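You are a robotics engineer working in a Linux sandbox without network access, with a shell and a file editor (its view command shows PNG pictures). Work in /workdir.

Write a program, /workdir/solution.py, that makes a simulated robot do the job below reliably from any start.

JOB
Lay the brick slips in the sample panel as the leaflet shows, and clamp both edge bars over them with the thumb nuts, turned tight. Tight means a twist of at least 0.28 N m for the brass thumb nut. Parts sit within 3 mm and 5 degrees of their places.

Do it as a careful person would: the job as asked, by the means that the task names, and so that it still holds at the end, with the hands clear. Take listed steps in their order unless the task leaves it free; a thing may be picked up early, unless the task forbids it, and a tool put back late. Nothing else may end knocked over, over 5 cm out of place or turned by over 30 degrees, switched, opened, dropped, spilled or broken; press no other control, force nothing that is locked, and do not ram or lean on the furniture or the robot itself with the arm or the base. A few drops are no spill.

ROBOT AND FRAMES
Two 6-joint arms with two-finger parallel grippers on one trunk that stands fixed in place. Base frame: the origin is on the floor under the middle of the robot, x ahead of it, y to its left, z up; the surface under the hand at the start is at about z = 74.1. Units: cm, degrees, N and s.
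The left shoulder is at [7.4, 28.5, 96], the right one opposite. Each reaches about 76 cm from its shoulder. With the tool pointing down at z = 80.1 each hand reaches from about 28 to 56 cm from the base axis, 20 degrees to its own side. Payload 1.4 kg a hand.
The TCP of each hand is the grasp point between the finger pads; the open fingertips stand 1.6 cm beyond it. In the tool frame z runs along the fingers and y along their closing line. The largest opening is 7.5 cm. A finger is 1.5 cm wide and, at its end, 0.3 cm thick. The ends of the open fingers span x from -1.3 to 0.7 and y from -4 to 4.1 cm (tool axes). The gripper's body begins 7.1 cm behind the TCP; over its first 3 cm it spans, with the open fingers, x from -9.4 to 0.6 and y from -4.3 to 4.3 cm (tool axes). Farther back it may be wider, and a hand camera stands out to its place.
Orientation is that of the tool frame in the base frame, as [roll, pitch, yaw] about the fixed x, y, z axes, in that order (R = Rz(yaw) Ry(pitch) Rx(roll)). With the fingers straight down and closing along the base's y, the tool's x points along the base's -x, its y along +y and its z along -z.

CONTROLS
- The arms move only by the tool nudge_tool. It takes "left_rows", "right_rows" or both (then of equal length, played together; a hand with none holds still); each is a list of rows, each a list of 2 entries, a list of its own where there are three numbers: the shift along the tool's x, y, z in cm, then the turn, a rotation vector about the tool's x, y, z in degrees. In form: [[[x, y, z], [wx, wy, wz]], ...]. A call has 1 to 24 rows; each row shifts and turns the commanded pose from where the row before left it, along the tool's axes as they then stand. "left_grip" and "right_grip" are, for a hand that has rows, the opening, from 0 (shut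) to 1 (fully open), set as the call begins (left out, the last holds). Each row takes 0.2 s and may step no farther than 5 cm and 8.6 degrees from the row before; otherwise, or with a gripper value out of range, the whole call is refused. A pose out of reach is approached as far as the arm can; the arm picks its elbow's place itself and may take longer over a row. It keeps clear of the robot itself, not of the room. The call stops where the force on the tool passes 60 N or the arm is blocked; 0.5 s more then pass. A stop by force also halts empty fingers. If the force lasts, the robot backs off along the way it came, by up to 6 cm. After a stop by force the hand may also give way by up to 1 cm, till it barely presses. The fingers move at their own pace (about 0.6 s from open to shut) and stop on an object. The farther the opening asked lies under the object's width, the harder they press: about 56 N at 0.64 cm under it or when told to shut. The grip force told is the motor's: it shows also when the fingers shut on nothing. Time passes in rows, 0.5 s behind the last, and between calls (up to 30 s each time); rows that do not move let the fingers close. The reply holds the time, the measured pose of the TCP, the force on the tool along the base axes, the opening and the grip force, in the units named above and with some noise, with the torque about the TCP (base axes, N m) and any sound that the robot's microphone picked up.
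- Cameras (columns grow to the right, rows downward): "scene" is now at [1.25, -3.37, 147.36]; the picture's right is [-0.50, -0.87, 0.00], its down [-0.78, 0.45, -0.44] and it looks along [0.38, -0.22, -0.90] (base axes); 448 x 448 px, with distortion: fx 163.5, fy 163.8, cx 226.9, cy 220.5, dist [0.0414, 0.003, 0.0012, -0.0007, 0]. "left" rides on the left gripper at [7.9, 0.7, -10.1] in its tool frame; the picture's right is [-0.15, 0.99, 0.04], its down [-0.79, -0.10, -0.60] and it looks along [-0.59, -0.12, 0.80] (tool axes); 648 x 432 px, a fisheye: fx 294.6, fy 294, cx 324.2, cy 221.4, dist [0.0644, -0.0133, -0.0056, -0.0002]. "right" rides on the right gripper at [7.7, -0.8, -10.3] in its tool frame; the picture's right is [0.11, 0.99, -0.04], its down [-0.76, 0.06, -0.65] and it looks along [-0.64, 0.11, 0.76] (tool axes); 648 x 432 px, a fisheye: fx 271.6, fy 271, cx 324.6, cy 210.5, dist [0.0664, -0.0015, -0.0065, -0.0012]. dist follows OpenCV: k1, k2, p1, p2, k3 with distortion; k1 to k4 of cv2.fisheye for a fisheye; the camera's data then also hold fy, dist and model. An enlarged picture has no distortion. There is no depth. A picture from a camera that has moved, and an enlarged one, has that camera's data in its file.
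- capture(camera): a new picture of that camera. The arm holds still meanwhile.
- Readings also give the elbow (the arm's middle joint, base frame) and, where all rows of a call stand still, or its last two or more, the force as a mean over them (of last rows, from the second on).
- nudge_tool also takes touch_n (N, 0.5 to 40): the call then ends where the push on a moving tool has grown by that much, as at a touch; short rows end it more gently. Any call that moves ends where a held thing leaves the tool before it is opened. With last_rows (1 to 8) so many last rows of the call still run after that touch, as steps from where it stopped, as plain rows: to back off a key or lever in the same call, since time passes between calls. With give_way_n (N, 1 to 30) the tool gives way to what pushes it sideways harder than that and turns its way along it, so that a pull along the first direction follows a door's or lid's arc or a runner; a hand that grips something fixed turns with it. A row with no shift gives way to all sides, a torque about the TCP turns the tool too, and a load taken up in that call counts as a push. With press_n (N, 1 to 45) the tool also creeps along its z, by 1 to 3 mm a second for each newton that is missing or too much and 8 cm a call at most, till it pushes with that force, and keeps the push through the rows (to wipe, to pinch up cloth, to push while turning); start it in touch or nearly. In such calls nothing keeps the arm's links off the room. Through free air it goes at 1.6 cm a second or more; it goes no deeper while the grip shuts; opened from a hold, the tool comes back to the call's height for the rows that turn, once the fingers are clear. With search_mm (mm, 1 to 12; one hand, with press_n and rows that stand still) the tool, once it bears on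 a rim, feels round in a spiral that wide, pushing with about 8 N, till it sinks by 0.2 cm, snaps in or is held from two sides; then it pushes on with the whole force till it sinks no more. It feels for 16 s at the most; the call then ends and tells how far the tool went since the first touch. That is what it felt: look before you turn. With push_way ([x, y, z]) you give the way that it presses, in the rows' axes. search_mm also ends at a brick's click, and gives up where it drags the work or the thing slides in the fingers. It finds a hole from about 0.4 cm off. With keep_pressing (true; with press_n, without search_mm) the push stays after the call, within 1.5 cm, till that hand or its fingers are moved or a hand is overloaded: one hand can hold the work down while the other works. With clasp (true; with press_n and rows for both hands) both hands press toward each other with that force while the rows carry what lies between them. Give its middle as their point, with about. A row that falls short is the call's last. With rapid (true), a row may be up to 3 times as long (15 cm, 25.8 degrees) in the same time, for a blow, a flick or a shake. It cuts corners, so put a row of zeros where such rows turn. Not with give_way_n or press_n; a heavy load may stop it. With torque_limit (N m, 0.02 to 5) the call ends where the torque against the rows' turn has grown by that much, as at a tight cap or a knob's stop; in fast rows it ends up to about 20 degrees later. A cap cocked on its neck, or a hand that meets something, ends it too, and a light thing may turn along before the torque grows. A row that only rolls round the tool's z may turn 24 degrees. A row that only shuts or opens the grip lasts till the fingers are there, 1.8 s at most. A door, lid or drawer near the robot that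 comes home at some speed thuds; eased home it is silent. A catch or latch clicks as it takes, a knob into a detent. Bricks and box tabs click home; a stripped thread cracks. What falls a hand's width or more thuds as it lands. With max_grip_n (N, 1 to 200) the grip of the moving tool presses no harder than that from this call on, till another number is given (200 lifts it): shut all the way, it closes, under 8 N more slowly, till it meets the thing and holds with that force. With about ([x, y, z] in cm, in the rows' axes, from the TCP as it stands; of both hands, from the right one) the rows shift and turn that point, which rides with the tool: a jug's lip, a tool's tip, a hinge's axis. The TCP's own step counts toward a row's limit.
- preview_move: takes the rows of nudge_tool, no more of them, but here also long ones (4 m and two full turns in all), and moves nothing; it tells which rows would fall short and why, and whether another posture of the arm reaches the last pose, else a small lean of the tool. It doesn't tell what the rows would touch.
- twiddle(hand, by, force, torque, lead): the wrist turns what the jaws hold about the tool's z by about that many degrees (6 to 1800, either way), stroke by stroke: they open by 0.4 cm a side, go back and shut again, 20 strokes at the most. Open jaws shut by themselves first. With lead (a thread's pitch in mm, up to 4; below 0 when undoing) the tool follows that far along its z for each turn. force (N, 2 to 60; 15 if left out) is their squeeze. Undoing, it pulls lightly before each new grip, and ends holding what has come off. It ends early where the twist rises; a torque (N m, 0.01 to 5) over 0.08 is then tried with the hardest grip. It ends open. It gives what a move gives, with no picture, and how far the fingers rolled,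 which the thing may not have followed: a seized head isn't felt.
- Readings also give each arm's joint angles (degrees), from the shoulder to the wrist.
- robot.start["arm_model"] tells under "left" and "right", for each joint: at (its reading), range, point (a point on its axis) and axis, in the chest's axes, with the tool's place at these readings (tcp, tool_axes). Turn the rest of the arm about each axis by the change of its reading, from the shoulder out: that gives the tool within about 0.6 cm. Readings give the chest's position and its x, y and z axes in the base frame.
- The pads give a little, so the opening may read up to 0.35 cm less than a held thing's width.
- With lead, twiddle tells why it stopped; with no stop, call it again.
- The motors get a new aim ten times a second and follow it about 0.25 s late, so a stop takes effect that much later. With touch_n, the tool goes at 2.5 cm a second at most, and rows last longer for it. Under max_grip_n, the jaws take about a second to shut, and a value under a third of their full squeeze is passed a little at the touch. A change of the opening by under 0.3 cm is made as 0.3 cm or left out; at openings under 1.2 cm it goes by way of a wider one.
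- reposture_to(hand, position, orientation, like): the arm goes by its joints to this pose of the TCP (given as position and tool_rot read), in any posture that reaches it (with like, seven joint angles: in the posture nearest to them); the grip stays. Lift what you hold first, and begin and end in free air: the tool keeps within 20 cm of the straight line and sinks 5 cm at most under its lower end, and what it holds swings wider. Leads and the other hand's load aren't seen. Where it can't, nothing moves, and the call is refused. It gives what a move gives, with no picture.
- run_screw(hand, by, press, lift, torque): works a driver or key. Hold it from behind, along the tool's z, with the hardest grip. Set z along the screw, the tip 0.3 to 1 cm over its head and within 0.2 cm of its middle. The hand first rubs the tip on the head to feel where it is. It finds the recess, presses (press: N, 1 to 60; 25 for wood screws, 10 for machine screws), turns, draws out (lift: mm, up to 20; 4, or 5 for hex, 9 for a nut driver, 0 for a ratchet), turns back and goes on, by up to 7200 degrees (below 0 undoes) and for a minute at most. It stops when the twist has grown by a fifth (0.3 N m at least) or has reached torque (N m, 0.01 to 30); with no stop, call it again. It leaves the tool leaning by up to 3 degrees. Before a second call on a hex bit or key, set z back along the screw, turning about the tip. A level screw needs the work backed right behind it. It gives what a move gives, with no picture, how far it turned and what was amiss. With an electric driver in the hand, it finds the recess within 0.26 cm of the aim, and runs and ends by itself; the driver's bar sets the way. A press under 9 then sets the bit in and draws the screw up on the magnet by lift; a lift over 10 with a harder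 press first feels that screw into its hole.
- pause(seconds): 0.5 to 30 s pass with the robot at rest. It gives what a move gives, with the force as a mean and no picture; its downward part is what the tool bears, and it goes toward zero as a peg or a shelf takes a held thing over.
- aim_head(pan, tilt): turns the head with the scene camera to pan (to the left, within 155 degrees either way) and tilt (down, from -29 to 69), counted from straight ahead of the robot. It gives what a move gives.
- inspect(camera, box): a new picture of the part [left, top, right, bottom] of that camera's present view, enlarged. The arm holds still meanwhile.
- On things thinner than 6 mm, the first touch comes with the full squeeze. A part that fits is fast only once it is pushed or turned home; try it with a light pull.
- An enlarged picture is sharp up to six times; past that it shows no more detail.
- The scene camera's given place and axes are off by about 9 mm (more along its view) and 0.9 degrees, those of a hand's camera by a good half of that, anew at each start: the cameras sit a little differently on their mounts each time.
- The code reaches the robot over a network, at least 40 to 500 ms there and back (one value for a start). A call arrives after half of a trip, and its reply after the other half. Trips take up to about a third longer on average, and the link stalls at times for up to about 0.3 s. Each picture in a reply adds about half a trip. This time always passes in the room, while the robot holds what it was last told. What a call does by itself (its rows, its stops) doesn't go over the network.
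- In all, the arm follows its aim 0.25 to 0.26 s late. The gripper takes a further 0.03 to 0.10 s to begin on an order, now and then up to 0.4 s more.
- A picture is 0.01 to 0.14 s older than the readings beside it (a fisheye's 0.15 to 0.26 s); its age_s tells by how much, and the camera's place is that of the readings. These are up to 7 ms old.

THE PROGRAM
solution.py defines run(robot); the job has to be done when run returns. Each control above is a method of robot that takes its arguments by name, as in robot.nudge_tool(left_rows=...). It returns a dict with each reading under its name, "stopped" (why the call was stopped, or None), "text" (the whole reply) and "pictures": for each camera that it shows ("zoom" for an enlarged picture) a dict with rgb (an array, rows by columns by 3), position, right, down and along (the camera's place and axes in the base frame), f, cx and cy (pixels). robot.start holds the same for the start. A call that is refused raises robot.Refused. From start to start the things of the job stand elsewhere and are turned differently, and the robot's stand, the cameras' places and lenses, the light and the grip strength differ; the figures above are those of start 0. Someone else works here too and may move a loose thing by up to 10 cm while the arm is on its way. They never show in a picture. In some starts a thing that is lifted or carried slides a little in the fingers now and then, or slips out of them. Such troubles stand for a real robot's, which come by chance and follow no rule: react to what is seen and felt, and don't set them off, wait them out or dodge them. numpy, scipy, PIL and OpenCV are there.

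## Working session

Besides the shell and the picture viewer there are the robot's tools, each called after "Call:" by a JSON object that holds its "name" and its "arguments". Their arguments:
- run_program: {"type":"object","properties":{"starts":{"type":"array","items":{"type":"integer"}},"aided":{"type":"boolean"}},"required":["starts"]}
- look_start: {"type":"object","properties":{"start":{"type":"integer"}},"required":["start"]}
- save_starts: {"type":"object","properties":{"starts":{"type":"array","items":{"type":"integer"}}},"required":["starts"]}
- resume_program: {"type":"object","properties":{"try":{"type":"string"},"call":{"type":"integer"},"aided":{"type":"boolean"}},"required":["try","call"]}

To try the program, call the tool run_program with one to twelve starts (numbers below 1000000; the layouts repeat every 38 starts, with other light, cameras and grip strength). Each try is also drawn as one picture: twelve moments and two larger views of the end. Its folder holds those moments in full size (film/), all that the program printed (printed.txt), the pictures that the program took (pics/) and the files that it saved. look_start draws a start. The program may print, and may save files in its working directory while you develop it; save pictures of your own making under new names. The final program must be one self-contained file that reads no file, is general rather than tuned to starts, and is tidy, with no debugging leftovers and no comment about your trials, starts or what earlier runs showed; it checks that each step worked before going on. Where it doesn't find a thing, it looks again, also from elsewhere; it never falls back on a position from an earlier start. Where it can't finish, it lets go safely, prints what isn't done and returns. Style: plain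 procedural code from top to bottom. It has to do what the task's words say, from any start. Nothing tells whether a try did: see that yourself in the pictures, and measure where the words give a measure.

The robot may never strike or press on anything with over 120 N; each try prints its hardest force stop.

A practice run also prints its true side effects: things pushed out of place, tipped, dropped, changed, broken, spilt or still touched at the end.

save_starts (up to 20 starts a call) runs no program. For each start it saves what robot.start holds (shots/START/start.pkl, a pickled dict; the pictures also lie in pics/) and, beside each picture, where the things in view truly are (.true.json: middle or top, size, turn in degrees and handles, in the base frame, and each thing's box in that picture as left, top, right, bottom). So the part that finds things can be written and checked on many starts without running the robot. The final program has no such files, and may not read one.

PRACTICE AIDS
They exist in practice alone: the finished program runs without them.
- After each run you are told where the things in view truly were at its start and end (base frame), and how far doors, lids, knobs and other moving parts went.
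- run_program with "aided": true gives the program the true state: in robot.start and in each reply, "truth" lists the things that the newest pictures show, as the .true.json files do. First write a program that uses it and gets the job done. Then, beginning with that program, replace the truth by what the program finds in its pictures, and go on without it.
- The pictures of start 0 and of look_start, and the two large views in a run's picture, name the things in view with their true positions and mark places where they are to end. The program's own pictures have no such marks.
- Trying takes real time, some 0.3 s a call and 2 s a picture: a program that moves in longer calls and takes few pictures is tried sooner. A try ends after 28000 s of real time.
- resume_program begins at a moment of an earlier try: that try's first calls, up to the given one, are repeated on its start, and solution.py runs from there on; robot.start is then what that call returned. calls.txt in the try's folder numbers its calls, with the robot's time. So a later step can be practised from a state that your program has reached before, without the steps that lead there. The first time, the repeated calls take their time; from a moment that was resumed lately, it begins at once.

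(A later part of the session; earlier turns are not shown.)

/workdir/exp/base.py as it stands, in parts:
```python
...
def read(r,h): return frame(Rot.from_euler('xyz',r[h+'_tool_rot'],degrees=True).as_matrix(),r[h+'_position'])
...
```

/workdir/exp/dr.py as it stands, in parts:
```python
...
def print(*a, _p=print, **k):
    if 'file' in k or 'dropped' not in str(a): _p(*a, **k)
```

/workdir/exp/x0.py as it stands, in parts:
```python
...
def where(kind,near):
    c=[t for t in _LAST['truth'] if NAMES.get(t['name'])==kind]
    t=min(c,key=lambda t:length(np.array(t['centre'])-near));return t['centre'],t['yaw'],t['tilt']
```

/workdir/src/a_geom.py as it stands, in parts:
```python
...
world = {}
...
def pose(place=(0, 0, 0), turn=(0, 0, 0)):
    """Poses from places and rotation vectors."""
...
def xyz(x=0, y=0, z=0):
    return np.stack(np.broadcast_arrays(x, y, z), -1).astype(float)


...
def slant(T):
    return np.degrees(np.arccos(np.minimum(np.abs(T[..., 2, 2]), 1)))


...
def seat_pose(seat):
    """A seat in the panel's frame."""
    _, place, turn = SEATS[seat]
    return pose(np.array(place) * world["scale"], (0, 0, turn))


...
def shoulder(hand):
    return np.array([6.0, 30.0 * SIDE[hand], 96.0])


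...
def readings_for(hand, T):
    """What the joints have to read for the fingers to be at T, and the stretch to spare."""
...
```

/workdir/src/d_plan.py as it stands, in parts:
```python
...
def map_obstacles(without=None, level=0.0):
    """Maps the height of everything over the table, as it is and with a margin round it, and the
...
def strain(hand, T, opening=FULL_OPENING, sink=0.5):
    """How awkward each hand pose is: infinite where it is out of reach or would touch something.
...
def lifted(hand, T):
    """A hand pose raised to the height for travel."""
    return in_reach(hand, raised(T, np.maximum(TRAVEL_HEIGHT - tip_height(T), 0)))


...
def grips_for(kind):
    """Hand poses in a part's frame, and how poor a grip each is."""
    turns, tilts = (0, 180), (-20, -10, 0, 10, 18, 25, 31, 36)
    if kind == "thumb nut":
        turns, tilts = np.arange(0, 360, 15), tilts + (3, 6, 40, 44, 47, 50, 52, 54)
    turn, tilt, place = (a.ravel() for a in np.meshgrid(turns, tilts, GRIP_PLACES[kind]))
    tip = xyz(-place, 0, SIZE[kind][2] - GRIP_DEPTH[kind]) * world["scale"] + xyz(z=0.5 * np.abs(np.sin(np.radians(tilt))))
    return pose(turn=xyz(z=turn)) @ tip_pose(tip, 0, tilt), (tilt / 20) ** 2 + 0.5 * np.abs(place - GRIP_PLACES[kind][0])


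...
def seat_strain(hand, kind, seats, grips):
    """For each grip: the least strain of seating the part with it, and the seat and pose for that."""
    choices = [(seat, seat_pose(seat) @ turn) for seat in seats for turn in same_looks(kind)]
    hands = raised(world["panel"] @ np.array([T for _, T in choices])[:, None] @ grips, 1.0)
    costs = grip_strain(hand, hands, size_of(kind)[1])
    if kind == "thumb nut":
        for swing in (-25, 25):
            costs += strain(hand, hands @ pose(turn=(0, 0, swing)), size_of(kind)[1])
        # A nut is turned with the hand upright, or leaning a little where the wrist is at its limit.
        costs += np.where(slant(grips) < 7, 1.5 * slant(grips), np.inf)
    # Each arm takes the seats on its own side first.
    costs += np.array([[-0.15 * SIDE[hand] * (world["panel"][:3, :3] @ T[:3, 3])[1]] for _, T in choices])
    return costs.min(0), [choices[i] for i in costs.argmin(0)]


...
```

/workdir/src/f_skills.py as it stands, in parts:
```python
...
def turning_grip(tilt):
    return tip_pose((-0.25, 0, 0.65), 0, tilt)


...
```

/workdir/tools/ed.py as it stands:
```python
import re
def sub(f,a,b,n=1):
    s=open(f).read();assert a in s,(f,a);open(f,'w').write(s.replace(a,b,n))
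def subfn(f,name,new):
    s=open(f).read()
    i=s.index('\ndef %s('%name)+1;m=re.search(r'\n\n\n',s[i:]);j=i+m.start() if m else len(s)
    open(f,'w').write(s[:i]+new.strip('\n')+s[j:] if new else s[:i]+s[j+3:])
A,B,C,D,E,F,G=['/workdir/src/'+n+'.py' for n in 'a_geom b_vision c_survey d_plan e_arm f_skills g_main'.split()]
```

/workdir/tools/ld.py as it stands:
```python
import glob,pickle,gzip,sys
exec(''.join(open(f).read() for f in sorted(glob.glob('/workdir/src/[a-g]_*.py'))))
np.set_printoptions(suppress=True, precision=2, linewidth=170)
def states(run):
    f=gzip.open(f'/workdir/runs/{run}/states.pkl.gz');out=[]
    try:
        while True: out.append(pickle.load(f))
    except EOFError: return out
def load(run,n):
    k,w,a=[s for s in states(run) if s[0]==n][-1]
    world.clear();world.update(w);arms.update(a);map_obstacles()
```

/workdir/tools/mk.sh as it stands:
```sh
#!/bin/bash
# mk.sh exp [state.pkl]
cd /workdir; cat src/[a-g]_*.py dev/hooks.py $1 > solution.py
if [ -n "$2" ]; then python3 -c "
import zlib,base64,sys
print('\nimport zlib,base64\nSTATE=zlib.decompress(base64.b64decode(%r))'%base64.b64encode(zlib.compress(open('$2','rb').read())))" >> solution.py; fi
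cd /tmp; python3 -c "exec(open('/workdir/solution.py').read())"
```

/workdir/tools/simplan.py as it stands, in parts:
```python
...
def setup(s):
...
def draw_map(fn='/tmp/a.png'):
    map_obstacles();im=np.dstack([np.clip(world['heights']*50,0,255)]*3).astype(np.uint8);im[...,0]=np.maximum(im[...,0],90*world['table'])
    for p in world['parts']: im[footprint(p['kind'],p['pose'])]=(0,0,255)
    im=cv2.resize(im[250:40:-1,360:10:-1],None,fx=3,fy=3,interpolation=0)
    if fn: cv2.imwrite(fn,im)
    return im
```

```bash
cd /workdir && export OMP_NUM_THREADS=1 OPENBLAS_NUM_THREADS=1; cat > /tmp/t3.py <<'P'
import sys;sys.argv=sys.argv[:1]
exec(open('/workdir/tools/simplan.py').read())
kind='thumb nut'
for s in (109,147,185,375):
    setup(s);world['parts']=[];world['seated']={i:seat_pose(i) for i in range(10)};map_obstacles()
    N=world['panel']@seat_pose(10);print(s,s%38,N[:3,3]);h='left'
    turns=np.arange(-90,91,15);b=np.degrees(np.arctan2(*(N[:2,3]-shoulder(h)[:2])[::-1]))
    grips,poor=grips_for(kind);c=seat_strain(h,kind,[10],grips)[0];print([(t,c[np.abs(slant(grips)-t)<.5].min()) for t in (0,3,6)])
    for tilt in (0,3,6,10):
        T=pose(N[:3,3]+(0,0,1),xyz(z=turns+b))@turning_grip(tilt);j,sp=readings_for(h,T)
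        print(tilt,strain(h,T,2.6).round(1),'\n   ',sp.round(1),'\n   ',j[:,3].round(0), '\n   ',strain(h,lifted(h,T),2.6).round(1))
draw_map()
P
python3 /tmp/t3.py
```

```text
109 33 [49.23  5.71 77.13]
[(0, np.float64(inf)), (3, np.float64(inf)), (6, np.float64(inf))]
0 [1.3 3.6 inf inf inf inf inf inf inf inf inf 3.9 1.3] 
    [ 1.5  0.4 -0.5 -1.4 -2.  -2.4 -2.5 -2.4 -2.  -1.4 -0.6  0.3  1.4] 
    [75. 81. 89. 89. 88. 88. 88. 88. 88. 88. 88. 82. 75.] 
    [2.3 2.4 2.4 2.5 2.5 2.5 2.5 2.5 2.5 2.5 2.4 2.3 2.2]
3 [1.3 2.5 inf inf inf inf inf inf inf inf inf 2.4 1.2] 
    [ 1.5  0.8  0.1 -0.5 -0.9 -1.2 -1.3 -1.2 -0.9 -0.5  0.1  0.8  1.5] 
    [75. 78. 84. 87. 86. 86. 86. 86. 86. 86. 83. 77. 74.] 
    [2.3 2.2 2.2 2.2 2.1 2.1 2.1 2.1 2.1 2.1 2.1 2.1 2.2]
6 [1.3 1.8 2.4 3.2 inf inf inf inf 3.7 2.9 2.1 1.6 1.1] 
    [1.5 1.1 0.7 0.4 0.2 0.1 0.  0.1 0.3 0.5 0.8 1.2 1.6] 
    [76. 76. 77. 78. 79. 80. 81. 80. 78. 76. 75. 74. 74.] 
    [2.3 2.1 2.  1.9 1.8 1.8 1.8 1.8 1.8 1.8 1.9 2.  2.2]
10 [1.4 1.2 1.  0.9 0.8 0.8 0.8 0.7 0.7 0.8 0.8 0.9 1.1] 
    [1.4 1.5 1.5 1.6 1.7 1.7 1.8 1.8 1.8 1.8 1.8 1.7 1.7] 
    [76. 73. 70. 68. 66. 65. 64. 64. 65. 66. 68. 71. 74.] 
    [2.4 2.  1.8 1.7 1.6 1.5 1.5 1.5 1.5 1.6 1.7 1.9 2.2]
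147 33 [50.54  5.9  77.51]
[(0, np.float64(inf)), (3, np.float64(inf)), (6, np.float64(inf))]
0 [1.7 inf inf inf inf inf inf inf inf inf inf inf 1.5] 
    [ 1.1  0.1 -0.8 -1.6 -2.2 -2.5 -2.6 -2.5 -2.1 -1.5 -0.7  0.2  1.2] 
    [75. 83. 87. 86. 86. 86. 86. 86. 86. 86. 86. 81. 74.] 
    [2.  2.1 2.1 2.1 2.2 2.2 2.1 2.1 2.1 2.1 2.  2.  1.9]
3 [1.7 3.2 inf inf inf inf inf inf inf inf inf 2.5 1.4] 
    [ 1.1  0.4 -0.2 -0.7 -1.  -1.3 -1.3 -1.2 -0.9 -0.5  0.   0.6  1.3] 
    [75. 79. 85. 85. 84. 83. 83. 83. 83. 84. 83. 76. 73.] 
    [2.1 2.  2.  1.9 1.9 1.9 1.9 1.8 1.9 1.9 1.9 1.9 1.9]
6 [1.8 2.3 2.9 3.6 inf inf inf inf inf 2.9 2.2 1.7 1.3] 
    [ 1.1  0.8  0.5  0.3  0.1 -0.  -0.   0.1  0.2  0.5  0.7  1.   1.4] 
    [76. 76. 76. 77. 78. 81. 80. 77. 75. 74. 73. 73. 73.] 
    [2.1 1.9 1.8 1.7 1.7 1.7 1.6 1.6 1.7 1.7 1.7 1.8 1.9]
10 [1.9 1.5 1.2 1.  0.9 0.8 0.7 0.7 0.7 0.8 0.9 1.  1.2] 
    [1.  1.2 1.3 1.5 1.6 1.7 1.8 1.8 1.8 1.7 1.7 1.6 1.4] 
    [76. 73. 69. 66. 64. 62. 61. 62. 62. 64. 66. 69. 73.] 
    [2.1 1.8 1.7 1.6 1.5 1.5 1.5 1.5 1.5 1.5 1.6 1.7 1.9]
185 33 [50.5   6.83 76.03]
[(0, np.float64(inf)), (3, np.float64(inf)), (6, np.float64(inf))]
0 [2.6 inf inf inf inf inf inf inf inf inf inf inf 2.6] 
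    [ 0.7 -0.2 -1.1 -1.9 -2.4 -2.8 -2.9 -2.8 -2.4 -1.8 -1.1 -0.2  0.8] 
    [79. 89. 88. 88. 88. 88. 88. 88. 88. 88. 88. 89. 79.] 
    [2.3 2.4 2.4 2.4 2.5 2.5 2.5 2.5 2.5 2.5 2.4 2.4 2.4]
3 [2.5 inf inf inf inf inf inf inf inf inf inf inf 2.4] 
    [ 0.8  0.2 -0.4 -0.9 -1.3 -1.5 -1.6 -1.5 -1.3 -0.9 -0.4  0.2  0.8] 
    [79. 83. 87. 86. 86. 85. 85. 85. 86. 86. 87. 83. 79.] 
    [2.4 2.3 2.2 2.1 2.1 2.1 2.1 2.1 2.1 2.1 2.2 2.3 2.4]
6 [2.5 3.1 3.9 inf inf inf inf inf inf inf 3.8 3.  2.4] 
    [ 0.8  0.5  0.3  0.  -0.2 -0.3 -0.3 -0.3 -0.1  0.   0.3  0.5  0.8] 
    [79. 79. 80. 83. 83. 83. 83. 83. 83. 82. 80. 79. 79.] 
    [2.4 2.1 2.  1.9 1.8 1.8 1.8 1.8 1.8 1.9 2.  2.2 2.4]
10 [2.5 1.9 1.5 1.3 1.1 1.  1.  1.  1.1 1.2 1.5 1.8 2.4] 
    [0.8 1.  1.1 1.3 1.4 1.4 1.5 1.4 1.4 1.3 1.2 1.  0.8] 
    [79. 75. 72. 69. 67. 65. 65. 65. 67. 69. 72. 75. 79.] 
    [2.4 2.  1.8 1.6 1.6 1.5 1.5 1.5 1.6 1.6 1.8 2.  2.4]
375 33 [50.54  5.9  77.51]
[(0, np.float64(inf)), (3, np.float64(inf)), (6, np.float64(inf))]
0 [3.3 inf inf inf inf inf inf inf inf inf inf inf 3.8] 
    [ 0.5 -0.5 -1.4 -2.1 -2.7 -3.1 -3.2 -3.1 -2.7 -2.2 -1.4 -0.6  0.4] 
    [81. 89. 88. 88. 88. 88. 88. 88. 88. 88. 88. 89. 82.] 
    [2.4 2.4 2.4 2.5 2.5 2.5 2.5 2.5 2.5 2.5 2.5 2.4 2.4]
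3 [3.3 inf inf inf inf inf inf inf inf inf inf inf 3.5] 
    [ 0.5 -0.1 -0.7 -1.2 -1.6 -1.8 -1.9 -1.8 -1.6 -1.2 -0.7 -0.2  0.5] 
    [81. 88. 87. 86. 86. 85. 85. 85. 86. 86. 87. 88. 81.] 
    [2.4 2.3 2.2 2.1 2.1 2.1 2.1 2.1 2.1 2.2 2.2 2.3 2.4]
6 [3.3 inf inf inf inf inf inf inf inf inf inf inf 3.3] 
    [ 0.5  0.2 -0.  -0.3 -0.5 -0.6 -0.6 -0.6 -0.5 -0.3 -0.   0.2  0.5] 
    [81. 82. 86. 84. 83. 83. 82. 83. 83. 84. 86. 82. 81.] 
    [2.4 2.2 2.  1.9 1.8 1.8 1.8 1.8 1.8 1.9 2.  2.2 2.4]
10 [3.5 2.6 2.1 1.7 1.5 1.4 1.4 1.4 1.5 1.7 2.  2.4 3.2] 
    [0.5 0.7 0.8 1.  1.1 1.1 1.1 1.1 1.1 1.  0.9 0.7 0.5] 
    [82. 78. 74. 71. 68. 67. 67. 67. 68. 70. 73. 77. 81.] 
    [2.5 2.1 1.8 1.7 1.6 1.6 1.5 1.5 1.6 1.7 1.8 2.  2.4]
```

```bash
cd /workdir && export OMP_NUM_THREADS=1 OPENBLAS_NUM_THREADS=1; cat > /tmp/e3.py <<'P'
exec(open('/workdir/tools/ed.py').read())
sub(D,'(3, 6, 40, 44','(40, 44')
sub(D,'''        # A nut is turned with the hand upright, or leaning a little where the wrist is at its limit.
        costs += np.where(slant(grips) < 7, 1.5 * slant(grips), np.inf)
''','''        # A nut is turned with the hand upright, or leaning a little where the arm is at full stretch.
        costs += np.where(slant(grips) < 11, NUT_LEAN_COST(slant(grips)), np.inf)
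''')
P
python3 /tmp/e3.py; cat exp/u.py; cat > exp/n10.py <<'P'

def NUT_LEAN_COST(s): return np.where(s > 5, 0, 30)
P
cat exp/u.py >> exp/n10.py; tools/mk.sh exp/n10.py
```

```text
_run=run
def run(robot): _run(Spy(robot))
```

Call:
{"name": "run_program", "arguments": {"starts": [527,544,507,538,520,565], "aided": true}}

```text
start 527: the program ran to its end; ended at 1522 s after 851 calls; force stops 1, the hardest at 60 N; side effects: none; picture: runs/069_start527/film.png
truly, at the start (base frame, cm): sample panel middle [46.7, -13.2, 75.2], turned -103.0 degrees; yellow brick slip middle [45.9, 30.9, 73.8], turned 91.0 degrees; yellow brick slip middle [35.9, -41.9, 73.8], turned -3.0 degrees; red brick slip middle [42.5, 14.7, 73.8], turned -6.0 degrees; red brick slip middle [33.1, -56.6, 73.8], turned 13.0 degrees; brown half slip middle [64.4, 15.2, 73.8], turned -63.0 degrees; brown half slip middle [63.7, -4.3, 73.8], turned 80.0 degrees; brown half slip middle [61.3, -31.1, 73.8], turned -86.0 degrees; brown half slip middle [49.5, -52.3, 73.8], turned 40.0 degrees; edge bar middle [30.3, -2.4, 73.6], turned -9.0 degrees; edge bar middle [29.7, -25.7, 73.6], turned -14.0 degrees; brass thumb nut middle [61.1, -16.2, 73.8], turned -80.0 degrees; brass thumb nut middle [70.6, -49.2, 73.8], turned -135.0 degrees; cross screwdriver middle [41.5, 55.2, 74.6], turned 12.0 degrees; fence nut middle [56.6, 45.5, 73.9], turned -73.0 degrees; fence nut middle [56.2, 51.0, 73.9], turned -156.0 degrees
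truly, at the end (base frame, cm): sample panel middle [46.6, -13.2, 75.2], turned -103.0 degrees; yellow brick slip middle [48.9, -3.6, 75.0], turned 77.0 degrees; yellow brick slip middle [44.4, -22.7, 75.0], turned 77.0 degrees; red brick slip middle [53.0, -14.6, 75.0], turned 77.0 degrees; red brick slip middle [40.2, -11.7, 75.0], turned 77.0 degrees; brown half slip middle [43.6, 2.7, 75.0], turned -103.0 degrees; brown half slip middle [56.4, -0.1, 75.0], turned -103.0 degrees; brown half slip middle [37.0, -26.2, 75.0], turned -103.0 degrees; brown half slip middle [49.6, -29.1, 75.0], turned 77.0 degrees; edge bar middle [42.0, -33.2, 76.2], turned -103.0 degrees; edge bar middle [51.2, 6.9, 76.2], turned 77.0 degrees; brass thumb nut middle [42.0, -33.2, 77.4], turned -45.0 degrees; brass thumb nut middle [70.6, -49.2, 73.8], turned -135.0 degrees; cross screwdriver middle [41.5, 55.2, 74.6], turned 12.0 degrees
A step failed: the thumb nut does not take the thread.
A step failed: the thumb nut is not where it was.
A step failed: the thumb nut is not where it was.
A step failed: the thumb nut is not where it was.
A step failed: the thumb nut is not where it was.
A step failed: the thumb nut is not where it was.
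A step failed: the thumb nut is not where it was.
A step failed: the thumb nut is not where it was.
A step failed: the thumb nut is not where it was.
Giving up: the step failed 8 times.
Not done: 1 x thumb nut

start 544: the program ran to its end; ended at 1285 s after 750 calls; force stops 0; side effects: none; picture: runs/069_start544/film.png
truly, at the start (base frame, cm): sample panel middle [45.6, -23.0, 77.1], turned -91.0 degrees; yellow brick slip middle [39.8, 6.3, 75.5], turned -1.0 degrees; yellow brick slip middle [35.8, -52.0, 75.5], turned -3.0 degrees; red brick slip middle [41.0, 24.9, 75.5], turned -3.0 degrees; red brick slip middle [34.4, -64.0, 75.5], turned 23.0 degrees; brown half slip middle [63.9, 8.4, 75.5], turned -12.0 degrees; brown half slip middle [38.9, 15.1, 75.5], turned -16.0 degrees; brown half slip middle [57.2, -51.5, 75.5], turned 179.0 degrees; brown half slip middle [61.1, -65.5, 75.5], turned 151.0 degrees; edge bar middle [31.0, -10.1, 75.2], turned -1.0 degrees; edge bar middle [29.9, -34.6, 75.2], turned -1.0 degrees; brass thumb nut middle [66.8, 1.1, 75.5], turned 102.0 degrees; brass thumb nut middle [60.6, -9.5, 75.5], turned -25.0 degrees; fence nut middle [49.6, 38.6, 75.4], turned -98.0 degrees; fence nut middle [50.3, 44.6, 75.4], turned -48.0 degrees
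truly, at the end (base frame, cm): sample panel middle [45.6, -23.0, 77.1], turned -91.0 degrees; yellow brick slip middle [45.9, -12.1, 76.8], turned 89.0 degrees; yellow brick slip middle [45.5, -34.1, 76.8], turned -91.0 degrees; red brick slip middle [52.8, -23.2, 76.8], turned 89.0 degrees; red brick slip middle [38.5, -22.9, 76.8], turned 89.0 degrees; brown half slip middle [53.2, -6.8, 76.8], turned -91.0 degrees; brown half slip middle [38.9, -6.5, 76.8], turned -91.0 degrees; brown half slip middle [52.5, -39.6, 76.8], turned 89.0 degrees; brown half slip middle [38.1, -39.4, 76.8], turned 88.0 degrees; edge bar middle [46.2, -0.2, 78.1], turned 89.0 degrees; edge bar middle [45.1, -45.9, 78.1], turned 89.0 degrees; brass thumb nut middle [46.2, -0.2, 79.5], turned 46.0 degrees; brass thumb nut middle [45.1, -45.8, 79.5], turned -126.0 degrees; cross screwdriver middle [36.3, 57.4, 76.2], turned 86.0 degrees
The panel is laid and both thumb nuts are tight.

start 507: the program ran to its end; ended at 338 s after 184 calls; force stops 0; side effects: none; picture: runs/069_start507/film.png
truly, at the start (base frame, cm): sample panel middle [37.0, -15.6, 76.0], turned -89.0 degrees; yellow brick slip middle [30.4, -57.3, 74.5], turned -167.0 degrees; yellow brick slip middle [22.0, -29.7, 74.5], turned -89.0 degrees; red brick slip middle [33.2, 15.2, 74.5], turned -178.0 degrees; red brick slip middle [30.9, 23.3, 74.5], turned 179.0 degrees; brown half slip middle [33.6, 33.8, 74.5], turned -66.0 degrees; brown half slip middle [51.4, 30.1, 74.5], turned 95.0 degrees; brown half slip middle [60.7, -40.9, 74.5], turned 7.0 degrees; brown half slip middle [48.5, -56.7, 74.5], turned 157.0 degrees; edge bar middle [21.8, -5.0, 74.2], turned 1.0 degrees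; edge bar middle [31.9, -45.1, 74.2], turned 88.0 degrees; brass thumb nut middle [50.0, 11.8, 74.5], turned 2.0 degrees; brass thumb nut middle [57.3, -48.1, 74.5], turned -123.0 degrees; leaflet middle [67.3, -10.7, 86.8], turned -80.0 degrees; fence nut middle [38.7, 45.7, 74.4], turned -84.0 degrees
truly, at the end (base frame, cm): sample panel middle [37.0, -15.6, 76.0], turned -89.0 degrees; yellow brick slip middle [37.2, -26.1, 75.7], turned -89.0 degrees; yellow brick slip middle [22.0, -29.7, 74.5], turned -89.0 degrees; red brick slip middle [33.2, 15.2, 74.5], turned -178.0 degrees; red brick slip middle [30.9, 23.3, 74.5], turned 179.0 degrees; brown half slip middle [33.6, 33.8, 74.5], turned -66.0 degrees; brown half slip middle [51.4, 30.1, 74.5], turned 95.0 degrees; brown half slip middle [60.7, -40.9, 74.5], turned 7.0 degrees; brown half slip middle [58.2, -56.3, 74.5], turned 150.0 degrees; edge bar middle [21.8, -5.0, 74.2], turned 1.0 degrees; edge bar middle [28.2, -59.6, 74.2], turned 90.0 degrees; brass thumb nut middle [50.0, 11.8, 74.5], turned 2.0 degrees; brass thumb nut middle [52.2, 6.6, 74.5], turned -123.0 degrees; cross screwdriver middle [23.1, 63.2, 75.3], turned 57.0 degrees; fence nut middle [37.6, 52.9, 74.4], turned -135.0 degrees; fence nut middle [38.7, 45.7, 74.4], turned -84.0 degrees
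A step failed: no yellow slip can be reached.
A step failed: no yellow slip can be reached.
A step failed: no yellow slip can be reached.
A step failed: no yellow slip can be reached.
A step failed: no yellow slip can be reached.
A step failed: no yellow slip can be reached.
A step failed: no yellow slip can be reached.
A step failed: no yellow slip can be reached.
Giving up: the step failed 8 times.
Not done: 1 x yellow slip, 2 x red slip, 4 x half slip, 2 x edge bar, 2 x thumb nut

start 538: the program ran to its end; ended at 1211 s after 752 calls; force stops 0; side effects: bp nut1 is still touched; picture: runs/069_start538/film.png
truly, at the start (base frame, cm): sample panel middle [37.1, -26.7, 76.8], turned -95.0 degrees; yellow brick slip middle [45.7, 20.8, 75.5], turned -20.0 degrees; yellow brick slip middle [26.5, -54.9, 75.5], turned 10.0 degrees; red brick slip middle [28.8, -66.2, 75.5], turned 171.0 degrees; red brick slip middle [21.7, -39.3, 75.5], turned -96.0 degrees; brown half slip middle [75.1, -8.8, 75.5], turned -128.0 degrees; brown half slip middle [43.4, 9.0, 75.5], turned -80.0 degrees; brown half slip middle [64.9, -66.7, 75.5], turned -138.0 degrees; brown half slip middle [45.8, -68.7, 75.5], turned 3.0 degrees; edge bar middle [22.2, -17.3, 75.3], turned -4.0 degrees; edge bar middle [29.2, 10.4, 75.3], turned -7.0 degrees; brass thumb nut middle [57.7, -16.1, 75.5], turned 34.0 degrees; brass thumb nut middle [59.4, -20.9, 75.5], turned 169.0 degrees; cross screwdriver middle [40.0, 40.8, 76.2], turned 95.0 degrees; fence nut middle [48.7, 39.3, 75.5], turned -128.0 degrees; fence nut middle [49.3, 30.7, 75.5], turned -110.0 degrees
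truly, at the end (base frame, cm): sample panel middle [37.1, -26.7, 76.8], turned -95.0 degrees; yellow brick slip middle [37.8, -17.3, 76.6], turned -95.0 degrees; yellow brick slip middle [36.3, -36.2, 76.6], turned -95.0 degrees; red brick slip middle [43.3, -27.2, 76.6], turned -95.0 degrees; red brick slip middle [30.8, -26.1, 76.6], turned 85.0 degrees; brown half slip middle [44.5, -13.0, 76.6], turned -95.0 degrees; brown half slip middle [32.1, -12.0, 76.6], turned -95.0 degrees; brown half slip middle [29.6, -40.5, 76.6], turned -95.0 degrees; brown half slip middle [42.0, -41.4, 76.6], turned -95.0 degrees; edge bar middle [38.8, -7.0, 77.8], turned 85.0 degrees; edge bar middle [35.4, -46.4, 77.8], turned -95.0 degrees; brass thumb nut middle [57.7, -16.1, 75.5], turned 34.0 degrees; brass thumb nut middle [35.2, -46.5, 83.7], turned 79.0 degrees; leaflet middle [70.7, -37.9, 87.7], turned -95.0 degrees
A step failed: the half slip does not slide.
A step failed: the thumb nut does not take the thread.
A step failed: there is no room to put the thumb nut down.
A step failed: there is no room to put the thumb nut down.
A step failed: there is no room to put the thumb nut down.
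A step failed: there is no room to put the thumb nut down.
A step failed: there is no room to put the thumb nut down.
A step failed: there is no room to put the thumb nut down.
A step failed: there is no room to put the thumb nut down.
Giving up: the step failed 8 times.
Not done: 2 x thumb nut

start 520: the program ran to its end; ended at 1471 s after 730 calls; force stops 0; side effects: none; picture: runs/069_start520/film.png
truly, at the start (base frame, cm): sample panel middle [45.9, -4.8, 76.8], turned -96.0 degrees; yellow brick slip middle [40.5, 44.6, 75.3], turned -121.0 degrees; yellow brick slip middle [47.5, 25.2, 75.3], turned 1.0 degrees; red brick slip middle [35.6, -33.4, 75.3], turned -5.0 degrees; red brick slip middle [40.3, -50.5, 75.3], turned -94.0 degrees; brown half slip middle [67.0, 23.6, 75.3], turned -165.0 degrees; brown half slip middle [56.1, 40.6, 75.3], turned -54.0 degrees; brown half slip middle [68.2, -37.7, 75.3], turned -166.0 degrees; brown half slip middle [55.1, -45.8, 75.3], turned 0.0 degrees; edge bar middle [32.1, 13.4, 75.0], turned 0.0 degrees; edge bar middle [29.1, -16.2, 75.0], turned -6.0 degrees; brass thumb nut middle [61.2, -7.1, 75.3], turned 90.0 degrees; brass thumb nut middle [74.2, -42.5, 75.3], turned -53.0 degrees
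truly, at the end (base frame, cm): sample panel middle [45.9, -4.7, 76.8], turned -96.0 degrees; yellow brick slip middle [46.9, 5.9, 76.5], turned 84.0 degrees; yellow brick slip middle [44.9, -15.3, 76.5], turned -96.0 degrees; red brick slip middle [52.9, -5.4, 76.5], turned 84.0 degrees; red brick slip middle [38.9, -4.0, 76.5], turned 85.0 degrees; brown half slip middle [54.3, 10.5, 76.5], turned 84.0 degrees; brown half slip middle [40.4, 11.9, 76.5], turned 84.0 degrees; brown half slip middle [37.4, -20.0, 76.5], turned -96.0 degrees; brown half slip middle [51.2, -21.4, 76.5], turned 84.0 degrees; edge bar middle [48.0, 17.3, 77.8], turned 84.0 degrees; edge bar middle [43.7, -26.7, 77.8], turned -95.0 degrees; brass thumb nut middle [43.7, -26.8, 79.1], turned 31.0 degrees; brass thumb nut middle [48.0, 17.3, 79.1], turned -94.0 degrees
A step failed: there is no free way for the arm.
A step failed: the thumb nut is not where it was.
The panel is laid and both thumb nuts are tight.

start 565: the program ran to its end; ended at 2480 s after 1266 calls; force stops 0; side effects: none; picture: runs/069_start565/film.png
truly, at the start (base frame, cm): sample panel middle [46.7, -13.2, 75.2], turned -103.0 degrees; yellow brick slip middle [45.9, 30.9, 73.8], turned 91.0 degrees; yellow brick slip middle [35.9, -41.9, 73.8], turned -3.0 degrees; red brick slip middle [42.5, 14.7, 73.8], turned -6.0 degrees; red brick slip middle [33.1, -56.6, 73.8], turned 13.0 degrees; brown half slip middle [64.4, 15.2, 73.8], turned -63.0 degrees; brown half slip middle [63.7, -4.3, 73.8], turned 80.0 degrees; brown half slip middle [61.3, -31.1, 73.8], turned -86.0 degrees; brown half slip middle [49.5, -52.3, 73.8], turned 40.0 degrees; edge bar middle [30.3, -2.4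, 73.6], turned -9.0 degrees; edge bar middle [29.7, -25.7, 73.6], turned -14.0 degrees; brass thumb nut middle [61.1, -16.2, 73.8], turned -80.0 degrees; brass thumb nut middle [70.6, -49.2, 73.8], turned -135.0 degrees
truly, at the end (base frame, cm): sample panel middle [46.5, -13.0, 75.2], turned -103.0 degrees; yellow brick slip middle [48.8, -3.4, 75.0], turned 77.0 degrees; yellow brick slip middle [44.2, -22.6, 75.0], turned 77.0 degrees; red brick slip middle [52.9, -14.5, 75.0], turned 77.0 degrees; red brick slip middle [40.1, -11.5, 75.0], turned 77.0 degrees; brown half slip middle [43.6, 2.9, 75.0], turned -103.0 degrees; brown half slip middle [56.3, 0.0, 75.0], turned -103.0 degrees; brown half slip middle [36.8, -26.0, 75.0], turned -103.0 degrees; brown half slip middle [49.4, -29.0, 75.0], turned 77.0 degrees; edge bar middle [41.8, -33.0, 76.2], turned -103.0 degrees; edge bar middle [51.2, 7.0, 76.2], turned 77.0 degrees; brass thumb nut middle [41.8, -33.0, 77.4], turned -12.0 degrees; brass thumb nut middle [51.2, 7.0, 77.4], turned 19.0 degrees
A step failed: the thumb nut does not take the thread.
A step failed: the thumb nut does not take the thread.
A step failed: the thumb nut does not take the thread.
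A step failed: the thumb nut is not in the fingers.
The panel is laid and both thumb nuts are tight.
```

```bash
cd /workdir && ls && wc -l src/* && ls runs | tail -20 && cat tools/mk.sh tools/fin.sh tools/ed.py
```

```text
dev
ends
exp
layouts.txt
pics
runs
shots
solution.py
src
start0
tools
  230 src/a_geom.py
  285 src/b_vision.py
  308 src/c_survey.py
  348 src/d_plan.py
  173 src/e_arm.py
  384 src/f_skills.py
  233 src/g_main.py
 1961 total
067_start1028
067_start1029
067_start1030
067_start1031
067_start1032
067_start1033
068_start501
068_start502
068_start503
068_start504
068_start505
068_start506
068_start507
068_start508
069_start507
069_start520
069_start527
069_start538
069_start544
069_start565
#!/bin/bash
# mk.sh exp [state.pkl]
cd /workdir; cat src/[a-g]_*.py dev/hooks.py $1 > solution.py
if [ -n "$2" ]; then python3 -c "
import zlib,base64,sys
print('\nimport zlib,base64\nSTATE=zlib.decompress(base64.b64decode(%r))'%base64.b64encode(zlib.compress(open('$2','rb').read())))" >> solution.py; fi
cd /tmp; python3 -c "exec(open('/workdir/solution.py').read())"
#!/bin/bash
cd /workdir; python3 - <<'P'
import glob,ast,re
s=''.join(open(f).read() for f in sorted(glob.glob('src/[a-g]_*.py'))).rstrip()+'\n'
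open('solution.py','w').write(s)
t=ast.parse(s)
loads=[n.id for n in ast.walk(t) if isinstance(n,ast.Name) and isinstance(n.ctx,ast.Load)]
for n in t.body:
    names=[n.name] if isinstance(n,(ast.FunctionDef,ast.ClassDef)) else [x.id for tg in getattr(n,'targets',[]) for x in ast.walk(tg) if isinstance(x,ast.Name)]
    for a in names:
        if a not in loads and a!='run': print('unused',a)
for f in ast.walk(t):
    if isinstance(f,ast.FunctionDef):
        l={n.id for n in ast.walk(f) if isinstance(n,ast.Name) and isinstance(n.ctx,ast.Load)}
        st={n.id for n in ast.walk(f) if isinstance(n,ast.Name) and isinstance(n.ctx,ast.Store)}|{a.arg for a in f.args.args}
        u=[a for a in st-l if not a.startswith('_')]
        if u: print(f.name,'unused locals',u)
print(len(s.split('\n')),'lines; longest',max(map(len,s.split('\n'))), '; triple blanks',s.count('\n\n\n\n'))
print([l for l in s.split('\n') if re.search(r'truth|open\(|pickle|imwrite|start \d|trial|debug',l)])
P
import re
def sub(f,a,b,n=1):
    s=open(f).read();assert a in s,(f,a);open(f,'w').write(s.replace(a,b,n))
def subfn(f,name,new):
    s=open(f).read()
    i=s.index('\ndef %s('%name)+1;m=re.search(r'\n\n\n',s[i:]);j=i+m.start() if m else len(s)
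    open(f,'w').write(s[:i]+new.strip('\n')+s[j:] if new else s[:i]+s[j+3:])
A,B,C,D,E,F,G=['/workdir/src/'+n+'.py' for n in 'a_geom b_vision c_survey d_plan e_arm f_skills g_main'.split()]
```

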